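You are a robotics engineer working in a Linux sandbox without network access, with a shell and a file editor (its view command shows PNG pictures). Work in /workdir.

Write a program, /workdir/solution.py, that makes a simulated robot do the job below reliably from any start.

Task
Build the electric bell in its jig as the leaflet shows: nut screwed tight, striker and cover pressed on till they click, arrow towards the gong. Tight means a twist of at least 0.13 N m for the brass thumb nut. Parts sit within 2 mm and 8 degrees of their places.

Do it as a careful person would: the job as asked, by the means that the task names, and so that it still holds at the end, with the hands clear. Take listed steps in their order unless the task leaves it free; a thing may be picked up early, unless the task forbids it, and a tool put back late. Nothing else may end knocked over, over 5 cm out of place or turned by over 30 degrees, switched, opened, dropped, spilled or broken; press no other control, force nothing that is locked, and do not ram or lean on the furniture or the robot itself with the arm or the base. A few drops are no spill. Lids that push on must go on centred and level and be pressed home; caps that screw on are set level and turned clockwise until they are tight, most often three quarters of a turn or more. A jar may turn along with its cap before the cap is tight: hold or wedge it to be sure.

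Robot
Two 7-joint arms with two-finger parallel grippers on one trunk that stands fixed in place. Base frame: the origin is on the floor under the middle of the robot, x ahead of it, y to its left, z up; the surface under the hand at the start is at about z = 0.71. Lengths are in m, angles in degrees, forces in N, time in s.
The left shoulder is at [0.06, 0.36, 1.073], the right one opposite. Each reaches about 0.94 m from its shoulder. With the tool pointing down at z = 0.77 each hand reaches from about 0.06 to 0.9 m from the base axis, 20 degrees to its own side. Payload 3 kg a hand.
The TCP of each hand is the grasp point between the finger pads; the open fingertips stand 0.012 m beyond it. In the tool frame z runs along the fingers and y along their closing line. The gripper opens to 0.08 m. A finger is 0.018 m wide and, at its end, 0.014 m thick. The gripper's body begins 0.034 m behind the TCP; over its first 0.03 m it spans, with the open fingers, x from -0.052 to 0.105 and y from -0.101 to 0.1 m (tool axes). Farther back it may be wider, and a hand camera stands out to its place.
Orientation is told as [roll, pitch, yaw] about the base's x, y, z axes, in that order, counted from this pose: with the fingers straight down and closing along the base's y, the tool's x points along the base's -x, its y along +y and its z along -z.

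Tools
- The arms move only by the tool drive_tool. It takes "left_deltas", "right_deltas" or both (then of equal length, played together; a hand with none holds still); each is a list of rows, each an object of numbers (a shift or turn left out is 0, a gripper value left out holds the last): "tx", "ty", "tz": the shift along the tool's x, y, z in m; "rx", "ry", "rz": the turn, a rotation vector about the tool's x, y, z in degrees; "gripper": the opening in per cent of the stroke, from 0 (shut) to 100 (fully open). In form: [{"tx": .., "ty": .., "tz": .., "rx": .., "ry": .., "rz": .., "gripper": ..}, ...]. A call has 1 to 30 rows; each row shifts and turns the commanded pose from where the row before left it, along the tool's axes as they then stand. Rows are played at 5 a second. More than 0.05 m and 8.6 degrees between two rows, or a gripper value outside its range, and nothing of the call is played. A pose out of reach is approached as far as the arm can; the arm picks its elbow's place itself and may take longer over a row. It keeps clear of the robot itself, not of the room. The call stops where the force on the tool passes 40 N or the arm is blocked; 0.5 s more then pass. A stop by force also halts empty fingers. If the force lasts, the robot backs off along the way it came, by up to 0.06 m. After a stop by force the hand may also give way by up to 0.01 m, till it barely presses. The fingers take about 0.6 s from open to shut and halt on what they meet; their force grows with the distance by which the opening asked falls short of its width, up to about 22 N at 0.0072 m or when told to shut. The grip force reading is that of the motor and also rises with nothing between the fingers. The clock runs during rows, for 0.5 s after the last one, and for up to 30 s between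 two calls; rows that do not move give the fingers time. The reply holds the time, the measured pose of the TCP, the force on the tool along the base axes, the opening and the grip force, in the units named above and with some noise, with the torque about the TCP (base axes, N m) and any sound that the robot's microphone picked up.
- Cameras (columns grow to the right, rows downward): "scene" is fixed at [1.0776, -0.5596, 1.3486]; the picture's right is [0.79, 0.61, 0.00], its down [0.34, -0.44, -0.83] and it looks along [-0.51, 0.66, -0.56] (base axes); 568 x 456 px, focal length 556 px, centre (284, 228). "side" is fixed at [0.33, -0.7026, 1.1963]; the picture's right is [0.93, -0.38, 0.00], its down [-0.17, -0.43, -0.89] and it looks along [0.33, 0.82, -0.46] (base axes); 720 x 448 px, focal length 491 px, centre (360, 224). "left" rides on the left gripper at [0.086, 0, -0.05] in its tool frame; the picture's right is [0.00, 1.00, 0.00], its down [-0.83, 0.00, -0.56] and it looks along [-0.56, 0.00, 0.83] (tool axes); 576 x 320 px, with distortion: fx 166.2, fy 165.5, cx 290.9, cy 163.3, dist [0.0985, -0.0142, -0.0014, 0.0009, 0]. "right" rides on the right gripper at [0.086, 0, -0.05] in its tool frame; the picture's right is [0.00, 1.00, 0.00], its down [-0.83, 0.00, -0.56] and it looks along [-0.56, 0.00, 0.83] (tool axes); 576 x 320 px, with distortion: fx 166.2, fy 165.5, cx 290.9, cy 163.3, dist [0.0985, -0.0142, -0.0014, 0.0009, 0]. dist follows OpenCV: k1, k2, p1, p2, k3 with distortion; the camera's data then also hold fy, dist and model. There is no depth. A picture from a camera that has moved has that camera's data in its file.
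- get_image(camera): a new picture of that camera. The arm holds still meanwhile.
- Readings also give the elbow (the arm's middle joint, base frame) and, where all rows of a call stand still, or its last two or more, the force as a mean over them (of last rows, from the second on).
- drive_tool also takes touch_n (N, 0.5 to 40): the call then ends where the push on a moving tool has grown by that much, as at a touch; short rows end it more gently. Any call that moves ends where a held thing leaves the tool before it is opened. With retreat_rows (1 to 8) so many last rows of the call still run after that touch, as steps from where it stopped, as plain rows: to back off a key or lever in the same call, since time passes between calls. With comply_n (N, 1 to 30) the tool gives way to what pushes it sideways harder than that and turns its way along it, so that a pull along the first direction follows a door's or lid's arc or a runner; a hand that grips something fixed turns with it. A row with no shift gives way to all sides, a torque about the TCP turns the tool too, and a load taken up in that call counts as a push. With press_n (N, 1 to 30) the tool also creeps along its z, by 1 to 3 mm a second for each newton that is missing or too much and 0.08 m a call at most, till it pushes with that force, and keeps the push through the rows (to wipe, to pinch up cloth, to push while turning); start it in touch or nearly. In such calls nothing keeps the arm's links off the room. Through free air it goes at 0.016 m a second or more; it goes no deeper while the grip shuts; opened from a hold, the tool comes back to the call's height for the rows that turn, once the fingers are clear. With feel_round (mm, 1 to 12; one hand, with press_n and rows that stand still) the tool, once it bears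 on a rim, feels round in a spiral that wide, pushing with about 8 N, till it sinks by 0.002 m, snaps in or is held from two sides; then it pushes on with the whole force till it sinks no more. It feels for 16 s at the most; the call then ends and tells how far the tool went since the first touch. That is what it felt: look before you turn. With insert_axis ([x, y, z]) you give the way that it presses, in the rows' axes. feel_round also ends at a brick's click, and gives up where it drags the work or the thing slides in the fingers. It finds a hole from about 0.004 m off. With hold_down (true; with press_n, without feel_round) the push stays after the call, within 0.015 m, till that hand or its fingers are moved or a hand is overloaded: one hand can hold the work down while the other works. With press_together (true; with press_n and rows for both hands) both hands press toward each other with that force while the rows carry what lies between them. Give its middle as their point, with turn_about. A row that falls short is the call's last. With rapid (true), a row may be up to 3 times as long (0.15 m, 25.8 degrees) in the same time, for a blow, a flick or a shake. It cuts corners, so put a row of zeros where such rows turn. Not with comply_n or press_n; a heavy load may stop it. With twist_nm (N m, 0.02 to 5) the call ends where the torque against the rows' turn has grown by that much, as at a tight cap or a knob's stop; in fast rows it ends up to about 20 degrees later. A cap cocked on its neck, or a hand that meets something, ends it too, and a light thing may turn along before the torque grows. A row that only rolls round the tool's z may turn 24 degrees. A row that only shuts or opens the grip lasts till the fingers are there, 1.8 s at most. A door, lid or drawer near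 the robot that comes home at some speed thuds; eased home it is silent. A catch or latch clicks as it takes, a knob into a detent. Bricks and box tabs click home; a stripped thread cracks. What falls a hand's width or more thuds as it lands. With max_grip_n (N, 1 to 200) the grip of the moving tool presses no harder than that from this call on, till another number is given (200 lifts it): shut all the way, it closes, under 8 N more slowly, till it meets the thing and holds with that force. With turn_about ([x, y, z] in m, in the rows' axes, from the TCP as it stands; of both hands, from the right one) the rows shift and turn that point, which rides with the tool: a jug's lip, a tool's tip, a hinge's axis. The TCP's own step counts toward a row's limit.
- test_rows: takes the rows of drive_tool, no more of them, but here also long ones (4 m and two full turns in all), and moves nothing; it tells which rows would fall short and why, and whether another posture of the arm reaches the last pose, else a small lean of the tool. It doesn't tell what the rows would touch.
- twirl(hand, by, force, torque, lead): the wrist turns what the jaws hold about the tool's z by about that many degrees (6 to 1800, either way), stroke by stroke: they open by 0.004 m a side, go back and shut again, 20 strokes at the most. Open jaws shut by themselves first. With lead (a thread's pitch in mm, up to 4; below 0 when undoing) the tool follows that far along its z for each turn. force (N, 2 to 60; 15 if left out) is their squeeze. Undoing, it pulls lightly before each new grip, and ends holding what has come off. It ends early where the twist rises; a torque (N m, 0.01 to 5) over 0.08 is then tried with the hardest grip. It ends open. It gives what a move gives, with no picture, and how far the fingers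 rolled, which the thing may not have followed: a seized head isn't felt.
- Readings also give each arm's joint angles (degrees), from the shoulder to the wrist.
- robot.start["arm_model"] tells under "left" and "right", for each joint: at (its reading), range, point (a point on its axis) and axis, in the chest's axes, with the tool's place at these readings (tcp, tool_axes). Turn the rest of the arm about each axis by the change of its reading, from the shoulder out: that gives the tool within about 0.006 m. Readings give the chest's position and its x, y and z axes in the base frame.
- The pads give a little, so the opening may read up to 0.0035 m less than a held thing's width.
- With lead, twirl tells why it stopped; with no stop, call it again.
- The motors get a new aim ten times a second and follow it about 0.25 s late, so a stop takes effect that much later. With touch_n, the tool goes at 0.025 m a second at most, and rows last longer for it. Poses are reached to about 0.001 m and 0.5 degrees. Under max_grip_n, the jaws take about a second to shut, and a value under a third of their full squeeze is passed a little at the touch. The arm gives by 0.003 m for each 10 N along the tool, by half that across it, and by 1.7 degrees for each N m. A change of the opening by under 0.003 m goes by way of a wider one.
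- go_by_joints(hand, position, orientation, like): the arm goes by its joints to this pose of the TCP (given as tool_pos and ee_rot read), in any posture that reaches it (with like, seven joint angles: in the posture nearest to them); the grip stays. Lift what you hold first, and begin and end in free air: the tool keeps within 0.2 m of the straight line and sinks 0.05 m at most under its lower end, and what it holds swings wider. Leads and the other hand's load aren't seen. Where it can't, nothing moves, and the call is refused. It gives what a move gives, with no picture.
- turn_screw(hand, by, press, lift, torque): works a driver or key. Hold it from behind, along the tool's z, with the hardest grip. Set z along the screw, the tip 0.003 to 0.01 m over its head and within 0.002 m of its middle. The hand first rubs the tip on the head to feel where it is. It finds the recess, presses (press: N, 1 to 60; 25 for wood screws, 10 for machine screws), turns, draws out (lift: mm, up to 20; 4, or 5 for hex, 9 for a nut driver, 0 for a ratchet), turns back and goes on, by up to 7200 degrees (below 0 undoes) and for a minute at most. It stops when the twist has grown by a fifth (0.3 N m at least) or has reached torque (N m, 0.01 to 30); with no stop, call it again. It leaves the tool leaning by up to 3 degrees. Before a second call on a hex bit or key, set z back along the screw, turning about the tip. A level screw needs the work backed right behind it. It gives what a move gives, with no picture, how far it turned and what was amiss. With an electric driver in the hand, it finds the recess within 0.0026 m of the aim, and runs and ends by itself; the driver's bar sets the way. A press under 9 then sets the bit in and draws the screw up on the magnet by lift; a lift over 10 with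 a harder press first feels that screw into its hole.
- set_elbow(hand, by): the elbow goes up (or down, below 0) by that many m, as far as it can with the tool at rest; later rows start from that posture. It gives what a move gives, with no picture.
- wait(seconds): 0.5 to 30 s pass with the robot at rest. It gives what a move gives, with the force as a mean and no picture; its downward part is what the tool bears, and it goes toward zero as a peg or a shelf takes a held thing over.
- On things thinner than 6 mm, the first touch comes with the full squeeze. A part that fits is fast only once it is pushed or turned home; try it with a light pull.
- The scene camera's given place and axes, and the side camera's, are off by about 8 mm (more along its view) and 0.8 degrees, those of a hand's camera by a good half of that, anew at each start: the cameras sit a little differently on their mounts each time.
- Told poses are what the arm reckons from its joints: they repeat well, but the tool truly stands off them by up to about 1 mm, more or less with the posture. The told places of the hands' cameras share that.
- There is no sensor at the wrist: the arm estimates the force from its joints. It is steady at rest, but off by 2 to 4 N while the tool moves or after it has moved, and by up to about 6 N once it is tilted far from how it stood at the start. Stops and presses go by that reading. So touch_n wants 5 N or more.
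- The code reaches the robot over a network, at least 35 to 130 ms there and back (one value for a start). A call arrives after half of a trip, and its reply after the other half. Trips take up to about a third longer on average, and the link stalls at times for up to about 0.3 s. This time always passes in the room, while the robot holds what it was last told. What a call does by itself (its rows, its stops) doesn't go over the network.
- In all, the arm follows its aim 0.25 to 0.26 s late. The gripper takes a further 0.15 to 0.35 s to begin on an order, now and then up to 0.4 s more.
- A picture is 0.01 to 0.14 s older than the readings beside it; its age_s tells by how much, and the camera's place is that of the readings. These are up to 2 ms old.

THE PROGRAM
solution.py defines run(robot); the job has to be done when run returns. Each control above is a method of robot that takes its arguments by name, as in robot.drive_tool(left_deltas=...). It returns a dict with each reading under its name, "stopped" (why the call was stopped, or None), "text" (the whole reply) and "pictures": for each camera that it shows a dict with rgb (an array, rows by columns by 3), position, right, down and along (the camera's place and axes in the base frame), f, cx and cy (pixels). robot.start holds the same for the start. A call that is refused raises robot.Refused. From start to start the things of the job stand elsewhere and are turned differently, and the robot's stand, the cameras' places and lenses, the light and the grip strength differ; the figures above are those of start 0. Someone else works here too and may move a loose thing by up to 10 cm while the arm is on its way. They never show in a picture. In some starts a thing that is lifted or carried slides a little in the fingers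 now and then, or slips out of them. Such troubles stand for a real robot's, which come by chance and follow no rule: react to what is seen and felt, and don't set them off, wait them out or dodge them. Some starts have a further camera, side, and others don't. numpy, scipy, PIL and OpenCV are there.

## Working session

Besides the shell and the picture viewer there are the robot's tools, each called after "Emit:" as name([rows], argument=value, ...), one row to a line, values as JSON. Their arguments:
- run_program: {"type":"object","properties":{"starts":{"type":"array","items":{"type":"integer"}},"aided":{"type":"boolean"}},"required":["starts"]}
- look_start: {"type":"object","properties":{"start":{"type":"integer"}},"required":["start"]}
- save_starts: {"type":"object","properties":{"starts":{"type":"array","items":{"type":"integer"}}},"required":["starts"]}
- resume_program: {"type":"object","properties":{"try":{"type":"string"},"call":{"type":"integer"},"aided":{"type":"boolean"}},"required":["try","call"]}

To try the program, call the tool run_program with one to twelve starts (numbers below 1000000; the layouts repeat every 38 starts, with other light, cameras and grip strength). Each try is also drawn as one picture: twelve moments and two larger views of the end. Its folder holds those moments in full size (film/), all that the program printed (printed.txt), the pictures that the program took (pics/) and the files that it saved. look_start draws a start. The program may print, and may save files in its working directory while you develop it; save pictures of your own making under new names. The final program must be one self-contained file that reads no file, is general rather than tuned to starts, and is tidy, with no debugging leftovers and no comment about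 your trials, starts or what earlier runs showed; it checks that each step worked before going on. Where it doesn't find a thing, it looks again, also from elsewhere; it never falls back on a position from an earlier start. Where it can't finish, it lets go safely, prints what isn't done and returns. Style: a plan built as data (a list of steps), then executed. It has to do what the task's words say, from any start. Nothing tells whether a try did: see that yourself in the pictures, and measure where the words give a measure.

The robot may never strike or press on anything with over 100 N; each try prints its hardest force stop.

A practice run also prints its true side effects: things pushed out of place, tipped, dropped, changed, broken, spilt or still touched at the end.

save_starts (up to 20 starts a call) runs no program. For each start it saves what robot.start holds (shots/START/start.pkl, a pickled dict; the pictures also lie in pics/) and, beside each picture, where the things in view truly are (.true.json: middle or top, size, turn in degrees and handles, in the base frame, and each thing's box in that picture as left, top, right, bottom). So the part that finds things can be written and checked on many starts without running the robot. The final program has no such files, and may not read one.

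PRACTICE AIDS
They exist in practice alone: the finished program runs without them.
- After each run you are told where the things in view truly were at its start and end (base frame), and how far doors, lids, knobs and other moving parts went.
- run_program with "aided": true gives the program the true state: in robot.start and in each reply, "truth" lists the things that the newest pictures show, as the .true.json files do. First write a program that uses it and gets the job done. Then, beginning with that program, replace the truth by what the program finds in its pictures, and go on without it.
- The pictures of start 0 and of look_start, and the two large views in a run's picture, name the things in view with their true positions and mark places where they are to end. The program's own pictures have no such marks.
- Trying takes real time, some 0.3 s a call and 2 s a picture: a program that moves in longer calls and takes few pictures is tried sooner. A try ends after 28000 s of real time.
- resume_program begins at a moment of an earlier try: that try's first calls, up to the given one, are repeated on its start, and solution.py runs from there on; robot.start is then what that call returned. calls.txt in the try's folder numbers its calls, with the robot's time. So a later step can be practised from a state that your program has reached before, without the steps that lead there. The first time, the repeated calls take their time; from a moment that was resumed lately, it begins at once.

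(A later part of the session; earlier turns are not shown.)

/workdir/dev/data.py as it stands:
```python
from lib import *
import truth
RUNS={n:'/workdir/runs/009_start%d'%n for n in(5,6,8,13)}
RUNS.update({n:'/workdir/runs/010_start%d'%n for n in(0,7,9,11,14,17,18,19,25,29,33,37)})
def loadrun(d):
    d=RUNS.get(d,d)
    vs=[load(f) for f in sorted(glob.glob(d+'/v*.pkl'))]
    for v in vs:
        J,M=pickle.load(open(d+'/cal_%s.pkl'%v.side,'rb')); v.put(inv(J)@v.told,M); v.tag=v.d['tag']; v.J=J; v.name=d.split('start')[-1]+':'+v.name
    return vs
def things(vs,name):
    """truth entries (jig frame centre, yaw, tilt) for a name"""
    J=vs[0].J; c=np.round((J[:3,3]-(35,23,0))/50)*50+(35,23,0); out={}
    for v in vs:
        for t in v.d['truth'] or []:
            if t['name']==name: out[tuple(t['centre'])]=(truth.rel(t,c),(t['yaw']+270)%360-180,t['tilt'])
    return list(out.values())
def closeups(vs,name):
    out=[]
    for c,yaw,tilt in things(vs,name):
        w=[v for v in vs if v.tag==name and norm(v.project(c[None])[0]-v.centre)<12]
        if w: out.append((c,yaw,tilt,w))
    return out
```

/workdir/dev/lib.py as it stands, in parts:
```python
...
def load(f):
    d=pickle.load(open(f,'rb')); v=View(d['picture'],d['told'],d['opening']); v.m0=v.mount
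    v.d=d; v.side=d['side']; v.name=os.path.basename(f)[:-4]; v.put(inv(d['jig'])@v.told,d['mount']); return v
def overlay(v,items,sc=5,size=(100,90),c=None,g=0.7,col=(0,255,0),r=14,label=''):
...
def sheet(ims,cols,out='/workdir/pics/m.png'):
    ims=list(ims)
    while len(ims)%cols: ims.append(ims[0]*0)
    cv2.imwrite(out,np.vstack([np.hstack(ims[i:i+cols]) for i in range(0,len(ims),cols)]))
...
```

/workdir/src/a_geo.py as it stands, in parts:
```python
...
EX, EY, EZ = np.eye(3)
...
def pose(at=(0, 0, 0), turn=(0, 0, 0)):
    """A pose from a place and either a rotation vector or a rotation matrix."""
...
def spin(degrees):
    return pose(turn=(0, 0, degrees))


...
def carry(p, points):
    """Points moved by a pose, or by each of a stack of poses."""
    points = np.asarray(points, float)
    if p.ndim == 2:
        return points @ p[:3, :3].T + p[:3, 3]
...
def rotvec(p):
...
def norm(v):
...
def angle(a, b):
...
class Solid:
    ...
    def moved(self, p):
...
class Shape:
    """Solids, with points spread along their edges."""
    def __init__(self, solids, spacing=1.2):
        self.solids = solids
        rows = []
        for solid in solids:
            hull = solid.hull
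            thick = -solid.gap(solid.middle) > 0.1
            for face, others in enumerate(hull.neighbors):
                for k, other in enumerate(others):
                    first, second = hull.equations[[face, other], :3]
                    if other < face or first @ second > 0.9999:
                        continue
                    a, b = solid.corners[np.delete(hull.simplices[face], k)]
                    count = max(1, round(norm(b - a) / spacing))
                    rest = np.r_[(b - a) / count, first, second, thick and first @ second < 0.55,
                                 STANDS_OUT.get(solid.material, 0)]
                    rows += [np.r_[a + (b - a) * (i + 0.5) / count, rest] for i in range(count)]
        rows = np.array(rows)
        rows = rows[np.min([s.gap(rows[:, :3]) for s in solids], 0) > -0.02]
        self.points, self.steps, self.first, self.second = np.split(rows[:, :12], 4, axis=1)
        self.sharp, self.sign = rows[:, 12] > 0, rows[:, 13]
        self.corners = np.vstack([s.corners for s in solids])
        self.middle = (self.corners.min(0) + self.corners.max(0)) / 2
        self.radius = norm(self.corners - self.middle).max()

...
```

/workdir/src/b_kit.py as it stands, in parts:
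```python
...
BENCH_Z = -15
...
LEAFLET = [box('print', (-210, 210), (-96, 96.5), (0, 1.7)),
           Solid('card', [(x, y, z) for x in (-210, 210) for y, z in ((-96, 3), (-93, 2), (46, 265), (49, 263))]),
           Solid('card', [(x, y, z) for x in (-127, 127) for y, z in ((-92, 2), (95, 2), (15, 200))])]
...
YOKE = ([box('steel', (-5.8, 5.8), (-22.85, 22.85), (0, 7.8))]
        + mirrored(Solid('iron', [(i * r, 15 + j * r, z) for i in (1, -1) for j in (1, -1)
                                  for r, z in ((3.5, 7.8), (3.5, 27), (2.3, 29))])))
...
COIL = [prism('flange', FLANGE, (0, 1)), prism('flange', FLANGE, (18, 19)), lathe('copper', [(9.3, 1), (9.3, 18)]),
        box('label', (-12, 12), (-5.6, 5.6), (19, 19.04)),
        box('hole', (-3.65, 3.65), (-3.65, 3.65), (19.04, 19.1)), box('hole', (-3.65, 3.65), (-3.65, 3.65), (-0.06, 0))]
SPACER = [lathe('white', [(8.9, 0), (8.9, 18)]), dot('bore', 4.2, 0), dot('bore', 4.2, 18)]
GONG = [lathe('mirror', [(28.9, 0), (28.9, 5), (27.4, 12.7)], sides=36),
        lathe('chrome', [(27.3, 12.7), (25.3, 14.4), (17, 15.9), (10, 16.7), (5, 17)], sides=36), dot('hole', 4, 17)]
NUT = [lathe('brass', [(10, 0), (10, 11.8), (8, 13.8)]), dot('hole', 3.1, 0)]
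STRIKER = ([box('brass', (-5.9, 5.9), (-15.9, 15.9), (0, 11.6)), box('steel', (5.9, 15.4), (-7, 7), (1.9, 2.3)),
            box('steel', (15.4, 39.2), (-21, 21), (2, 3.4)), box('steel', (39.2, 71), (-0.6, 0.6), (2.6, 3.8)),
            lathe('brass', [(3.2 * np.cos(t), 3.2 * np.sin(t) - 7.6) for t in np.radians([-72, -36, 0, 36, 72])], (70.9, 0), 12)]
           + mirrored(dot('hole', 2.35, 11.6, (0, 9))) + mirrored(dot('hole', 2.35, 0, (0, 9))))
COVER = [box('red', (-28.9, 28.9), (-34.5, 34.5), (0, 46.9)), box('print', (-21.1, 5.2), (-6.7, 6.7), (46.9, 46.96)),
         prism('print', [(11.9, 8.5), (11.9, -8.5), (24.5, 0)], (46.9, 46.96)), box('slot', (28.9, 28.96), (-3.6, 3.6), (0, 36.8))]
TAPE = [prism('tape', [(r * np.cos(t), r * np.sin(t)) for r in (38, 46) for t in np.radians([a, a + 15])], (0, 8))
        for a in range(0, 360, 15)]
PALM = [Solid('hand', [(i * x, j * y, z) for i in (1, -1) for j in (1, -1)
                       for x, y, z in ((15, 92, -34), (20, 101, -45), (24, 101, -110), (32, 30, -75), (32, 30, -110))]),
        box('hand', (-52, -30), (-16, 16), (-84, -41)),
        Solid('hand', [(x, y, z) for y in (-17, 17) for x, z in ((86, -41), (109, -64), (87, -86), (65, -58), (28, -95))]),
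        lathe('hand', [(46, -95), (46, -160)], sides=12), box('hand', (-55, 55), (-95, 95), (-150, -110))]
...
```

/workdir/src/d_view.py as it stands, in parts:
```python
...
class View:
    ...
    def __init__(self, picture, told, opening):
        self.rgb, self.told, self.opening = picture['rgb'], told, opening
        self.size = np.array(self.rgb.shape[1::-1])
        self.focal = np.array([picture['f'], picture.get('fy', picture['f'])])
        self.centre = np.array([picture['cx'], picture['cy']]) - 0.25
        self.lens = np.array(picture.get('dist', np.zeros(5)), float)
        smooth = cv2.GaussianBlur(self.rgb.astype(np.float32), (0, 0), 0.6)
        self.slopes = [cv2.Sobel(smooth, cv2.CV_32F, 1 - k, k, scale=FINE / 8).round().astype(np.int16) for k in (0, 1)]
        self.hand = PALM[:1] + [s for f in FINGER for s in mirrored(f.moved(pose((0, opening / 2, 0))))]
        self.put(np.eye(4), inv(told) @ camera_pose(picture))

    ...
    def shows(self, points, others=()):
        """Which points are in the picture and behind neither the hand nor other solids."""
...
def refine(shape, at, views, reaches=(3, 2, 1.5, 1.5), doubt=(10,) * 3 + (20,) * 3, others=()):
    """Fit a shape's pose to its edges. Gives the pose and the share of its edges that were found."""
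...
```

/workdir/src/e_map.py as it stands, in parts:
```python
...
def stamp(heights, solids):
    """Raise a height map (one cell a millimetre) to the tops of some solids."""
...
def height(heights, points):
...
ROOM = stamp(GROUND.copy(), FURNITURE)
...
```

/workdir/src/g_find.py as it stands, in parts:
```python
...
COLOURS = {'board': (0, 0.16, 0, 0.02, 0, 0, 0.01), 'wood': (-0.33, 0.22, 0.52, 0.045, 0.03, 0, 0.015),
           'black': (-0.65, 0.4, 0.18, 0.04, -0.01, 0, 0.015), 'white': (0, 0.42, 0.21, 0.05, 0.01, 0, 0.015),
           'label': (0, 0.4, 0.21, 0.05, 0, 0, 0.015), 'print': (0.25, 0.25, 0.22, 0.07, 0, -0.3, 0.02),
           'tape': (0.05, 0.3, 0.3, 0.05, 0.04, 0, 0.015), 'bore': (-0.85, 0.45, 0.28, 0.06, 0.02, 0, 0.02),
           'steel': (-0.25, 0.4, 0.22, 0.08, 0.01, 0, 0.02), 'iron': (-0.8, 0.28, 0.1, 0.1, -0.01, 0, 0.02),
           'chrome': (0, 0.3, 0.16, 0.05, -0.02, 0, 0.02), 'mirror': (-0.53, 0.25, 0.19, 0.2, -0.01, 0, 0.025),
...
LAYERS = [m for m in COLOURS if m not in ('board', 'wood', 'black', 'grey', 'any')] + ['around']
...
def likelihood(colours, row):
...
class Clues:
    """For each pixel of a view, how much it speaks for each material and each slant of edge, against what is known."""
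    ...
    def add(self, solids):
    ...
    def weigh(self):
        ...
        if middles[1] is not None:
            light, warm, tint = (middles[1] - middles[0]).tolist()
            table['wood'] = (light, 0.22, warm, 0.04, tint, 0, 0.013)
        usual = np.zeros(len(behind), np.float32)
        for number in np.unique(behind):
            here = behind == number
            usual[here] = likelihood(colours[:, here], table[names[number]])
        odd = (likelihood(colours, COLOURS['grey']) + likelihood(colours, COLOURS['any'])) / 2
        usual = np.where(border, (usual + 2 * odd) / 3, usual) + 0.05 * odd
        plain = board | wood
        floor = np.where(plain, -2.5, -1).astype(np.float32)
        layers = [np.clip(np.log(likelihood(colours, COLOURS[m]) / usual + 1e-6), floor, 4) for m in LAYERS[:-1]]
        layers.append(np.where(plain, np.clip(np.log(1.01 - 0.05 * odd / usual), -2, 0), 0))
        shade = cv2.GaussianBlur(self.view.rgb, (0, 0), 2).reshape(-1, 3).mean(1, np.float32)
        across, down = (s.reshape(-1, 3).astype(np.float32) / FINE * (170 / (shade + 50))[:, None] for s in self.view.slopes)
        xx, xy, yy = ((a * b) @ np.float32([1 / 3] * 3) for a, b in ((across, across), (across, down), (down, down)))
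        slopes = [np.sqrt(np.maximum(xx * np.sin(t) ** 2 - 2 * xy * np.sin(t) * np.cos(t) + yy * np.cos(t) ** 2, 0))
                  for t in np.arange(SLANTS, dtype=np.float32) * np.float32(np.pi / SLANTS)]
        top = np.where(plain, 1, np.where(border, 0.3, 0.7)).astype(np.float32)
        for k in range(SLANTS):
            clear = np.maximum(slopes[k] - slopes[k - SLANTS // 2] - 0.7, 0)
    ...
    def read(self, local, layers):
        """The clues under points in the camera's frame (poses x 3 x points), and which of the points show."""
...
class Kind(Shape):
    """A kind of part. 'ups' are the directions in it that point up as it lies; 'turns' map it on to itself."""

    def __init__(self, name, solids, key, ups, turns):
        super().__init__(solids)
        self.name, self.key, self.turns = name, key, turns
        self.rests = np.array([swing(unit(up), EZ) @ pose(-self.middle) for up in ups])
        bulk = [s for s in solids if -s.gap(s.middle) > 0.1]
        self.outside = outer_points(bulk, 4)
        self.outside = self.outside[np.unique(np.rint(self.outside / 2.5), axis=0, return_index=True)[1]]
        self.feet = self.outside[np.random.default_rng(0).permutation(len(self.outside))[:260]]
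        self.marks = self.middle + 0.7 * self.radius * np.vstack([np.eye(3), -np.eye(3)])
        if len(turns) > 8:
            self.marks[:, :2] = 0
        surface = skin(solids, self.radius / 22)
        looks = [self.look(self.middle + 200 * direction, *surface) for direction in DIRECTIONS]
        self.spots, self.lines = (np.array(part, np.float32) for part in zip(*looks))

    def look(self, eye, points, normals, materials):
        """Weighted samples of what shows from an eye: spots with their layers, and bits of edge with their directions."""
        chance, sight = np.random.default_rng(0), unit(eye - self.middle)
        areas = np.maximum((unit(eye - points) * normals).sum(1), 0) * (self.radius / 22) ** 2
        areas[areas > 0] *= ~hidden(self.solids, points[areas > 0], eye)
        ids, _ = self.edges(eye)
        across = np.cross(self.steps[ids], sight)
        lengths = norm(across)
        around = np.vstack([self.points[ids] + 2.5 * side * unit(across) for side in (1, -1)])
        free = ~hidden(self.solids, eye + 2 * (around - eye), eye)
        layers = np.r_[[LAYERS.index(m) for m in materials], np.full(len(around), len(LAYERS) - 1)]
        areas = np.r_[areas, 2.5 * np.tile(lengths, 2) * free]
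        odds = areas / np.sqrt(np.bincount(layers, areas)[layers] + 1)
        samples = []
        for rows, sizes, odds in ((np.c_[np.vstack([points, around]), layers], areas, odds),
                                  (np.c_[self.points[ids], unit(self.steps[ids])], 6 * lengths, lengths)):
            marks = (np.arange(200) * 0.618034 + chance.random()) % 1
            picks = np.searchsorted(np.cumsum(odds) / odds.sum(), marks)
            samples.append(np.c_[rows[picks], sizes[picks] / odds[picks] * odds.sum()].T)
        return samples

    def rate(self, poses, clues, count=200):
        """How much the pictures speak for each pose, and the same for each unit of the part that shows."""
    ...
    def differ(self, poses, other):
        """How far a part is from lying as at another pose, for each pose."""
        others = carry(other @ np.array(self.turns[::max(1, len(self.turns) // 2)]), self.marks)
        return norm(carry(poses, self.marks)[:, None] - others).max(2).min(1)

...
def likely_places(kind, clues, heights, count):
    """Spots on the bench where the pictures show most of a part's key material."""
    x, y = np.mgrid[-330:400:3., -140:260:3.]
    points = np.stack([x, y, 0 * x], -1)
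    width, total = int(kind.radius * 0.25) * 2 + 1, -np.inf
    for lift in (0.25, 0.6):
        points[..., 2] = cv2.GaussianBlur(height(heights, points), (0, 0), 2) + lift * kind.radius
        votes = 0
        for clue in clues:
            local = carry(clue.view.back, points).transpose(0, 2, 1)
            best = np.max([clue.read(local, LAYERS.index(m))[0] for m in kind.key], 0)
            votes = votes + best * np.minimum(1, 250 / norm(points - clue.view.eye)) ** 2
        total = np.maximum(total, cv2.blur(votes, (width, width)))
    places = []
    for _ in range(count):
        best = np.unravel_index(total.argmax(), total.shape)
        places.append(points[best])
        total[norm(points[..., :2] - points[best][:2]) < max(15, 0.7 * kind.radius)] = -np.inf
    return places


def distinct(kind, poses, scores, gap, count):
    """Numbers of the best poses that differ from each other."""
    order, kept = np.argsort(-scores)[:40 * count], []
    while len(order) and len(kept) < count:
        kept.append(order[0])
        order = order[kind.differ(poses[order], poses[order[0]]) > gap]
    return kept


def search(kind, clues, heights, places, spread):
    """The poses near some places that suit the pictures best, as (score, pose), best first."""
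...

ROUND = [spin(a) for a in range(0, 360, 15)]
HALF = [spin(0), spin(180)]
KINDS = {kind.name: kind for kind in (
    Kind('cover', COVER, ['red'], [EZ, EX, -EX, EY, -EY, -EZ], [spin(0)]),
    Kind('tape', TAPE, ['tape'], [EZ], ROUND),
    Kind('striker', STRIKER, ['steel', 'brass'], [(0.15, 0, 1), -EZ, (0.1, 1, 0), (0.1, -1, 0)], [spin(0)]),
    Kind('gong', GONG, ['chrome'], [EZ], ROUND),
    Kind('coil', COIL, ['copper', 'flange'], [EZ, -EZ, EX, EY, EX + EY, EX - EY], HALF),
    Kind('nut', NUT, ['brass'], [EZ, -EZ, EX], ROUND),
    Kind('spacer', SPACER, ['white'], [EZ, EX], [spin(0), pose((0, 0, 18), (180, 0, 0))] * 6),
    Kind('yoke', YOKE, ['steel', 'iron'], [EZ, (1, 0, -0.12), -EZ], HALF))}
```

View /workdir/pics/m.png

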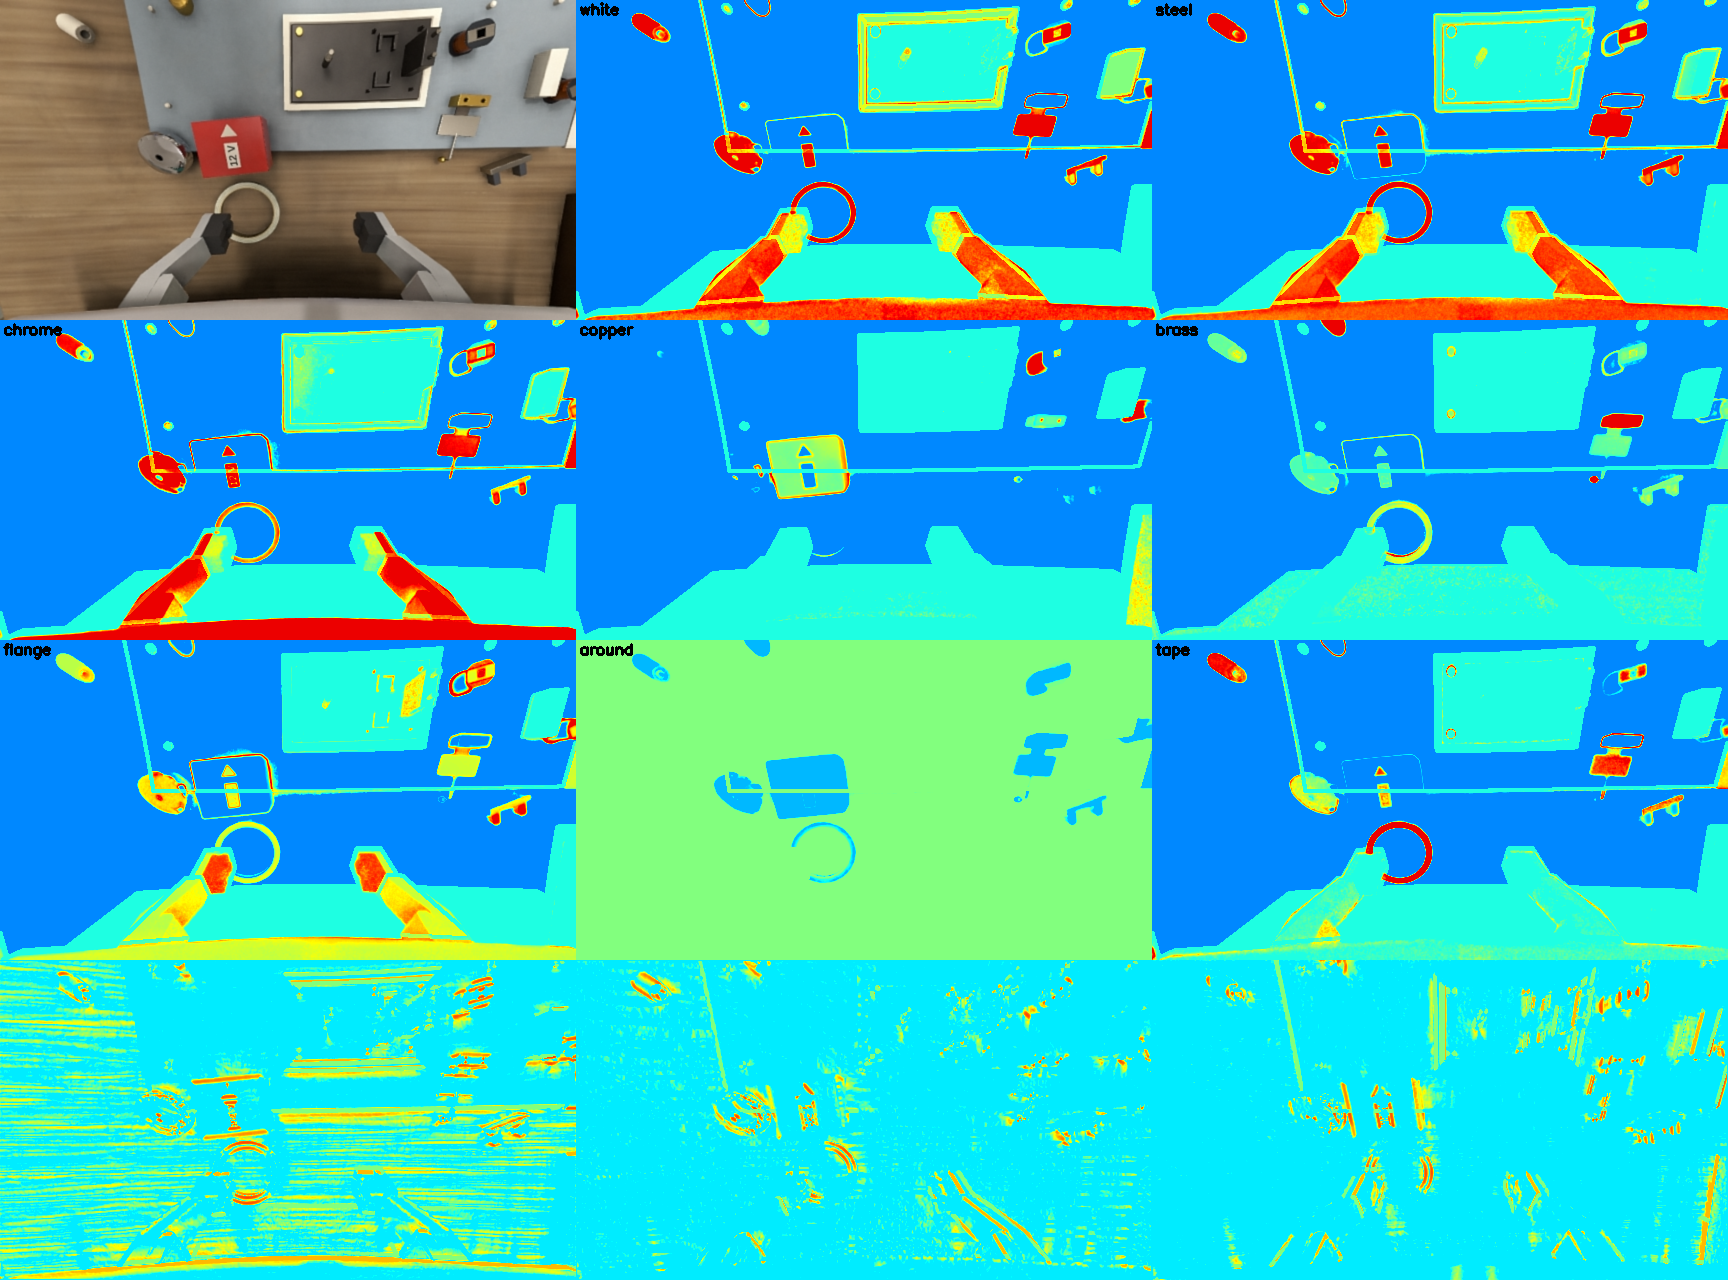

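```bash
cd /workdir && python3 - <<'P'
s=open('src/g_find.py').read()
s=s.replace("usual = np.where(border, (usual + 2 * odd) / 3, usual) + 0.05 * odd","usual = np.where(behind == names.index('any'), 6 * odd, np.where(border, usual / 2 + 2 * odd, usual)) + 0.05 * odd")
open('src/g_find.py','w').write(s)
s=open('src/d_view.py').read()
s=s.replace("self.hand = PALM[:1] + [","self.hand = [PALM[0].moved(pose((0, 0, -11)))] + [")
open('src/d_view.py','w').write(s)
P
cd dev && cat > t18.py <<'P'
from data import *
GT=pickle.load(open('gt.pkl','rb'))
LF=[s.moved(pose((-486,-5,-15))) for s in LEAFLET]
def cmp(k,T,G):
    G=[g for g in G if g['name'].endswith(k.name)]
    if not G: return 'at %s'%carry(T,k.middle).round()
    g=min(G,key=lambda g:norm(g['c']-carry(T,k.middle)))
    tilt=angle(T[:3,2],EZ); 
    if k.name=='spacer' and abs(tilt-g['tilt'])>90: tilt=180-tilt
    d=k.differ(T[None],g['T'])[0]; e=norm(g['c']-carry(T,k.middle))
    return '%.1f/%.1f t%d/%d%s'%(e,d,tilt,g['tilt'],' <<<<' if e>2.5 or abs(tilt-g['tilt'])>8 or d>4 else '')
if __name__=='__main__':
  for n in [int(a) for a in sys.argv[1:]] or RUNS:
    vs=[v for v in loadrun(n) if v.tag=='survey']; t0=time.time()
    cl=[Clues(v,LF) for v in vs]; H=stamp(ROOM.copy(),LF[:1]); out=[]
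    for name in ('cover','tape','striker','gong','coil','coil','nut','spacer','yoke'):
        k=KINDS[name]; pl=likely_places(k,cl,H,4)
        R=search(k,cl,H,pl,0.25*k.radius); s,T=R[0]
        tot,seen=k.rate(T[None],cl)
        out.append('%s %.2f(%.2f) %s'%(name,tot[0]/seen[0],R[1][0]/s,cmp(k,T,GT[n])))
        sol=[x.moved(T) for x in k.solids]; stamp(H,sol)
        for c in cl: c.add(sol)
    print(n,'%ds'%(time.time()-t0),' | '.join(out),flush=True)
P
export OMP_NUM_THREADS=1 OPENBLAS_NUM_THREADS=1; python3 t18.py 0 5 6 7 > /tmp/a.txt 2>&1 & python3 t18.py 8 9 11 13 > /tmp/b.txt 2>&1; wait; cat /tmp/a.txt /tmp/b.txt
```

```text
0 24s cover 2.85(0.87) 1.0/2.1 t16/17 | tape 1.26(0.00) at [175. 241. 100.] | striker 1.04(0.83) 2.4/3.5 t5/8 | gong 1.45(0.71) 1.0/1.4 t1/0 | coil 1.71(0.82) 0.7/1.8 t4/0 | coil 0.85(0.99) 1.0/23.9 t91/90 <<<< | nut 2.19(0.93) 1.7/1.9 t180/180 | spacer 2.19(0.98) 1.0/1.1 t3/0 | yoke 1.50(0.66) 1.8/0.9 t1/0
5 24s cover 2.61(0.94) 0.7/2.8 t16/16 | tape 0.91(0.96) at [131. 267. 120.] | striker 0.44(0.93) 340.0/365.8 t17/0 <<<< | gong 0.37(0.87) 12.5/15.3 t23/9 <<<< | coil 1.86(0.91) 1.8/1.4 t2/0 | coil 0.94(0.94) 1.3/13.2 t87/90 <<<< | nut 0.97(0.78) 1.3/1.5 t82/90 | spacer 1.67(0.98) 2.2/3.6 t11/0 <<<< | yoke 0.24(0.99) 265.6/285.7 t87/0 <<<<
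6 24s cover 2.48(0.92) 2.2/2.3 t2/0 | tape 0.73(0.75) at [157. 279. 110.] | striker 1.96(0.86) 1.8/2.4 t10/8 | gong 1.19(0.80) 2.0/1.1 t24/24 | coil 1.33(0.92) 1.3/1.7 t46/46 | coil 1.73(0.88) 1.5/0.7 t2/0 | nut 1.95(0.93) 0.4/17.7 t177/0 <<<< | spacer 2.09(0.91) 0.6/0.5 t1/0 | yoke 0.83(0.85) 2.6/10.2 t87/97 <<<<
/workdir/dev/t18.py:20: RuntimeWarning: invalid value encountered in scalar divide
  out.append('%s %.2f(%.2f) %s'%(name,tot[0]/seen[0],R[1][0]/s,cmp(k,T,GT[n])))
7 25s cover 2.60(0.90) 1.3/1.0 t0/0 | tape nan(nan) at [-321.  221.  151.] | striker 0.18(0.96) 203.4/229.5 t146/0 <<<< | gong 0.93(0.77) 6.8/8.5 t18/22 <<<< | coil 1.89(0.87) 1.1/1.4 t2/0 | coil 1.10(0.88) 2.3/2.0 t5/0 | nut 1.91(0.93) 0.5/17.5 t176/0 <<<< | spacer 1.27(1.00) 436.3/453.7 t97/90 <<<< | yoke 0.55(0.96) 197.5/216.3 t117/97 <<<<
/workdir/dev/t18.py:20: RuntimeWarning: invalid value encountered in scalar divide
  out.append('%s %.2f(%.2f) %s'%(name,tot[0]/seen[0],R[1][0]/s,cmp(k,T,GT[n])))
8 23s cover 2.53(0.95) 1.5/2.2 t9/13 | tape nan(nan) at [-343.  257.  170.] | striker 1.26(0.72) 0.9/1.0 t15/16 | gong 1.88(0.70) 0.9/0.7 t0/0 | coil 1.59(0.83) 1.4/1.3 t4/0 | coil 0.82(1.00) 1.8/23.6 t89/90 <<<< | nut 1.71(0.96) 0.4/17.5 t178/0 <<<< | spacer 2.02(1.00) 2.3/18.7 t9/0 <<<< | yoke 1.39(0.76) 1.8/1.2 t2/0
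9 23s cover 2.20(0.90) 4.0/2.9 t16/16 <<<< | tape 0.37(0.00) at [144. 273.  91.] | striker 1.27(0.97) 2.6/7.3 t12/8 <<<< | gong 2.25(0.79) 1.2/0.9 t0/0 | coil 1.76(0.85) 1.2/1.1 t0/0 | coil 1.44(1.00) 1.3/24.2 t88/90 <<<< | nut 1.70(0.95) 0.3/17.6 t179/0 <<<< | spacer 2.32(0.98) 1.4/1.4 t4/0 | yoke 1.47(0.72) 1.3/1.0 t1/0
11 23s cover 2.84(0.88) 0.6/2.5 t16/16 | tape 1.13(0.88) at [151. 242. 106.] | striker 1.23(0.63) 1.6/2.9 t15/17 | gong 1.84(0.70) 1.5/0.7 t1/0 | coil 1.76(0.96) 1.1/1.7 t1/0 | coil 1.53(0.80) 1.7/1.6 t1/0 | nut 1.17(0.96) 5.2/12.2 t52/0 <<<< | spacer 1.61(0.91) 1.5/17.8 t177/180 <<<< | yoke 0.49(0.93) 220.9/244.7 t105/21 <<<<
13 23s cover 2.30(0.95) 0.9/2.5 t18/21 | tape 0.46(0.00) at [120. 273.  94.] | striker 1.20(0.79) 1.1/1.7 t16/17 | gong 1.81(0.63) 1.4/1.2 t1/0 | coil 1.15(0.95) 1.1/1.6 t31/37 | coil 1.87(0.82) 1.3/1.0 t1/0 | nut 0.94(0.98) 1.2/17.8 t177/0 <<<< | spacer 2.18(1.00) 1.0/0.6 t0/0 | yoke 1.17(0.75) 2.5/2.4 t4/0
```

```bash
cd /workdir/dev && cat > t19.py <<'P'
from data import *
GT=pickle.load(open('gt.pkl','rb'))
name=sys.argv[1]; sz=int(sys.argv[2]); ims=[]
for n in map(int,sys.argv[3:]):
    vs=loadrun(n)
    for g in GT[n]:
        if g['name'].endswith(name):
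            for v in sorted([v for v in vs[g['ids'][0]:g['ids'][-1]+1] if v.shows(g['c'][None])[0]],key=lambda v:norm(v.eye-g['c']))[:3]:
                ims.append(overlay(v,[],200/sz,(sz,sz),c=g['c'],label='t%d'%g['tilt']))
sheet(ims,9)
P
python3 t19.py nut 40 0 5 6 7 8 9 11 13 14 19 25 33
```

```text
(no output)
```

View /workdir/pics/m.png

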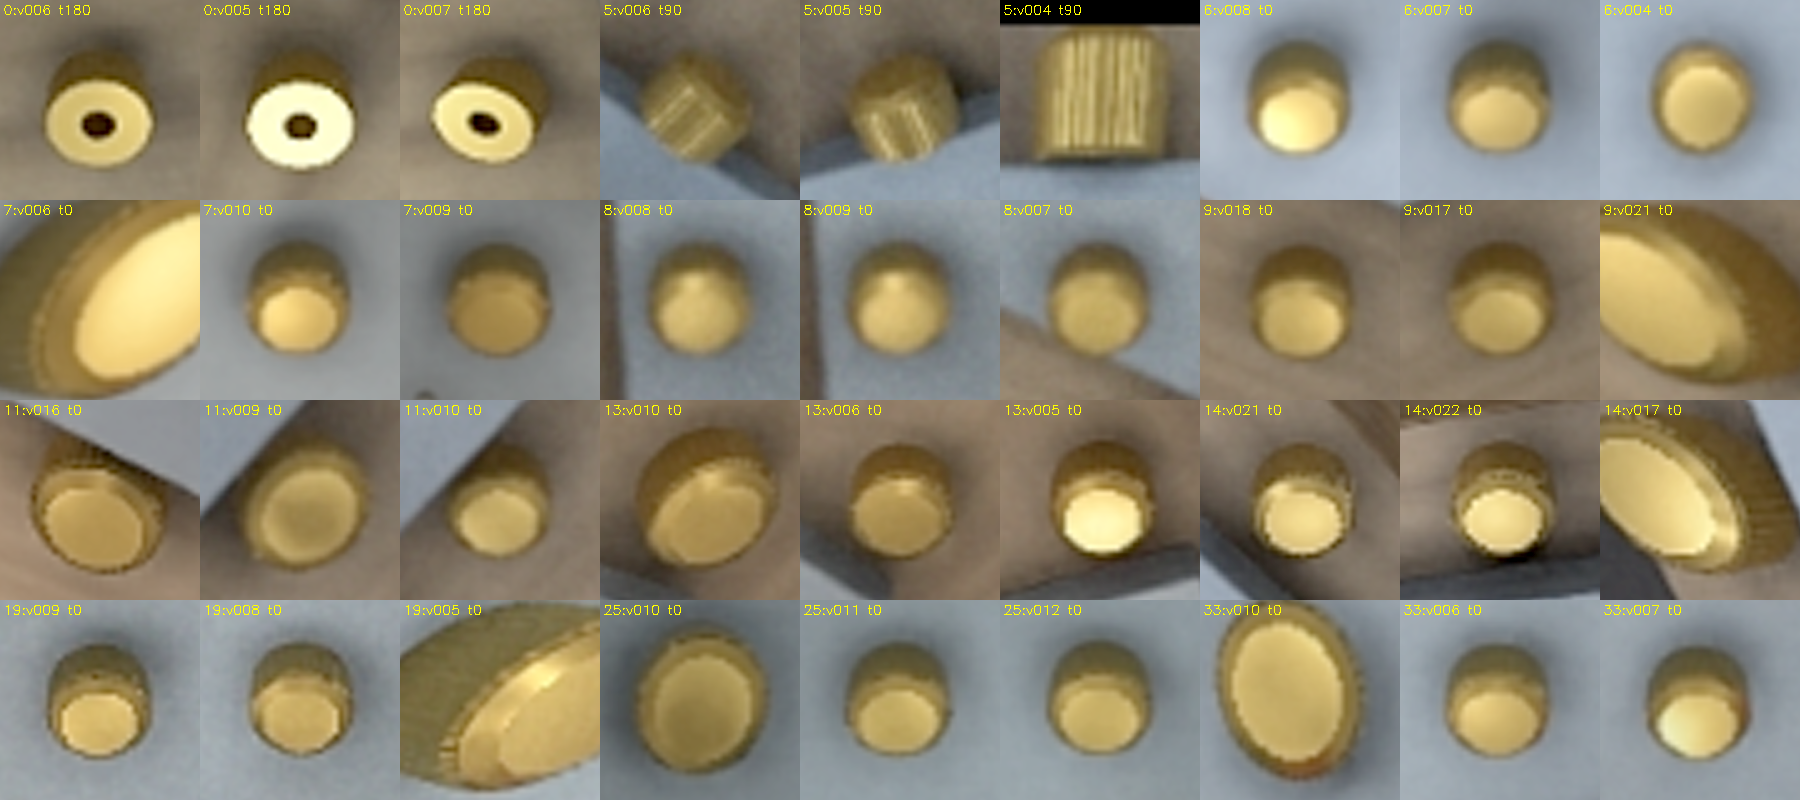

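```bash
cd /workdir && python3 - <<'P'
s=open('src/a_geo.py').read()
s=s.replace("first @ second < 0.55","first @ second < 0.78")
open('src/a_geo.py','w').write(s)
s=open('src/b_kit.py').read()
s=s.replace("[(10, 0), (10, 11.8), (8, 13.8)]","[(10, 0), (10, 11.3), (7.6, 13.8)]")
open('src/b_kit.py','w').write(s)
s=open('src/g_find.py').read()
s=s.replace("""        usual = np.where(behind == names.index('any'), 6 * odd, np.where(border, usual / 2 + 2 * odd, usual)) + 0.05 * odd
""","""        each = [likelihood(colours, COLOURS[m]) for m in LAYERS[:-1]]
        rare = 0.05 * odd + 0.15 * np.mean(each, 0)
        usual = np.where(behind == names.index('any'), 6 * odd, np.where(border, usual / 2 + 2 * odd, usual)) + rare
""")
s=s.replace("[np.clip(np.log(likelihood(colours, COLOURS[m]) / usual + 1e-6), floor, 4) for m in LAYERS[:-1]]","[np.clip(np.log(one / usual + 1e-6), floor, 4) for one in each]")
s=s.replace("1.01 - 0.05 * odd / usual","1.01 - rare / usual")
s=s.replace("        areas[areas > 0] *= ~hidden","        areas *= np.where(np.isin(materials, ['hole', 'bore', 'label', 'print']), 2.5, 1)\n        areas[areas > 0] *= ~hidden")
s=s.replace("""    \"\"\"A kind of part. 'ups' are the directions in it that point up as it lies; 'turns' map it on to itself.\"\"\"

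    def __init__(self, name, solids, key, ups, turns):
        super().__init__(solids)
        self.name, self.key, self.turns = name, key, turns
""","""    \"\"\"A kind of part. 'ups' are the directions in it that point up as it lies; 'twins' map it on to itself.\"\"\"

    def __init__(self, name, solids, key, ups, twins=(), turned=False):
        super().__init__(solids)
        self.name, self.key, self.twins, self.turned = name, key, np.array([np.eye(4), *twins]), turned
""")
s=s.replace("if len(turns) > 8:","if turned:")
s=s.replace("others = carry(other @ np.array(self.turns[::max(1, len(self.turns) // 2)]), self.marks)","others = carry(other @ self.twins, self.marks)")
a=s.index("ROUND = [")
s=s[:a]+'''KINDS = {kind.name: kind for kind in (
    Kind('cover', COVER, ['red'], [EZ, EX, -EX, EY, -EY, -EZ]),
    Kind('tape', TAPE, ['tape'], [EZ], turned=True),
    Kind('striker', STRIKER, ['steel', 'brass'], [(-0.15, 0, 1), -EZ, (0.1, 1, 0), (0.1, -1, 0)]),
    Kind('gong', GONG, ['chrome'], [EZ], turned=True),
    Kind('coil', COIL, ['copper', 'flange'], [EZ, -EZ, EX, EY, EX + EY, EX - EY], [spin(180)]),
    Kind('nut', NUT, ['brass'], [EZ, -EZ, EX], turned=True),
    Kind('spacer', SPACER, ['white'], [EZ, EX], [pose((0, 0, 18), (180, 0, 0))], turned=True),
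    Kind('yoke', YOKE, ['steel', 'iron'], [EZ, (1, 0, -0.12), -EZ], [spin(180)]))}
'''
s=s.replace("""        total = np.maximum(total, cv2.blur(votes, (width, width)))
""","""        total = np.maximum(total, cv2.blur(votes * (height(heights, points) < 50), (width, width)))
""").replace("np.mgrid[-330:400:3., -140:260:3.]","np.mgrid[-340:400:3., -140:248:3.]").replace("cv2.GaussianBlur(height(heights, points), (0, 0), 2)","cv2.GaussianBlur(np.minimum(height(heights, points), 20), (0, 0), 2)")
s=s.replace('''def distinct(''','''def find_leaflet(views):
    shape, doubt = Shape(LEAFLET, 4), (10, 10, 0.2, 0.05, 0.05, 3)
    tries = [refine(shape, pose((x, y, BENCH_Z)), views, (10, 7, 5, 3, 2), doubt) for x in (-495, -485, -475) for y in (-15, 5)]
    return max(tries, key=lambda found: found[1])


def distinct(''')
open('src/g_find.py','w').write(s)
P
cd dev && cat > t20.py <<'P'
from data import *
ims=[]
for n in RUNS:
    vs=[v for v in loadrun(n) if v.tag=='survey']; t0=time.time()
    T,q=find_leaflet(vs)
    print(n,T[:3,3],rotvec(T),'%.2f %.1fs'%(q,time.time()-t0),[(c.round(),y) for c,y,t in things(vs,'bell leaflet')])
    if n in(0,7,11): ims+=[overlay(v,[(Shape(LEAFLET,4),T)],1.1,(576,320),(288,160),r=10) for v in (vs[1],vs[-2],vs[-1])]
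sheet(ims,3)
P
python3 t20.py
```

```text
5 [-481.88    3.81  -14.76] [-0.2  -0.22 -1.97] 0.43 0.7s []
6 [-490.45   -8.94  -14.29] [-0.12 -0.28 -2.72] 0.51 0.7s []
8 [-489.98   -2.78  -14.39] [ 0.25 -0.32  2.49] 0.51 0.7s [(array([-488.,   -5.,  118.]), 3.0)]
13 [-493.22   -3.41  -13.97] [-0.21 -0.25  1.28] 0.48 0.7s []
0 [-482.68  -13.73  -14.26] [-0.13 -0.16 -2.07] 0.51 0.8s []
7 [-479.86    9.58  -14.43] [ 0.24 -0.36 -0.94] 0.52 0.7s []
9 [-480.64  -12.42  -14.32] [ 0.36 -0.4   1.09] 0.50 0.7s [(array([-479.,  -14.,  118.]), 2.0)]
11 [-490.3    -9.8   -14.48] [ 0.33 -0.32  0.  ] 0.55 0.6s [(array([-489.,  -11.,  118.]), 1.0)]
14 [-496.88   -6.91  -14.67] [ 0.25 -0.27 -0.15] 0.55 0.7s []
17 [-480.59    4.03  -14.18] [-0.03 -0.23  0.86] 0.51 0.8s []
18 [-480.    -15.77  -14.61] [ 0.21 -0.24  0.06] 0.53 0.7s [(array([-478.,  -18.,  118.]), 1.0)]
19 [-495.13    3.03  -15.15] [-0.03 -0.15 -0.35] 0.50 0.6s [(array([-492.,    2.,  118.]), -1.0)]
25 [-496.48   -8.31  -14.41] [ 0.26 -0.33 -0.6 ] 0.57 0.6s [(array([-495.,  -10.,  118.]), 0.0)]
29 [-488.9   -14.33  -14.55] [ 0.29 -0.37  0.47] 0.55 0.7s [(array([-487.,  -16.,  118.]), 1.0)]
33 [-496.92   -8.36  -14.77] [ 0.21 -0.28 -0.5 ] 0.54 0.7s []
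37 [-487.97    1.48  -14.57] [ 0.25 -0.34 -2.71] 0.57 0.7s [(array([-486.,    0.,  118.]), -2.0)]
```

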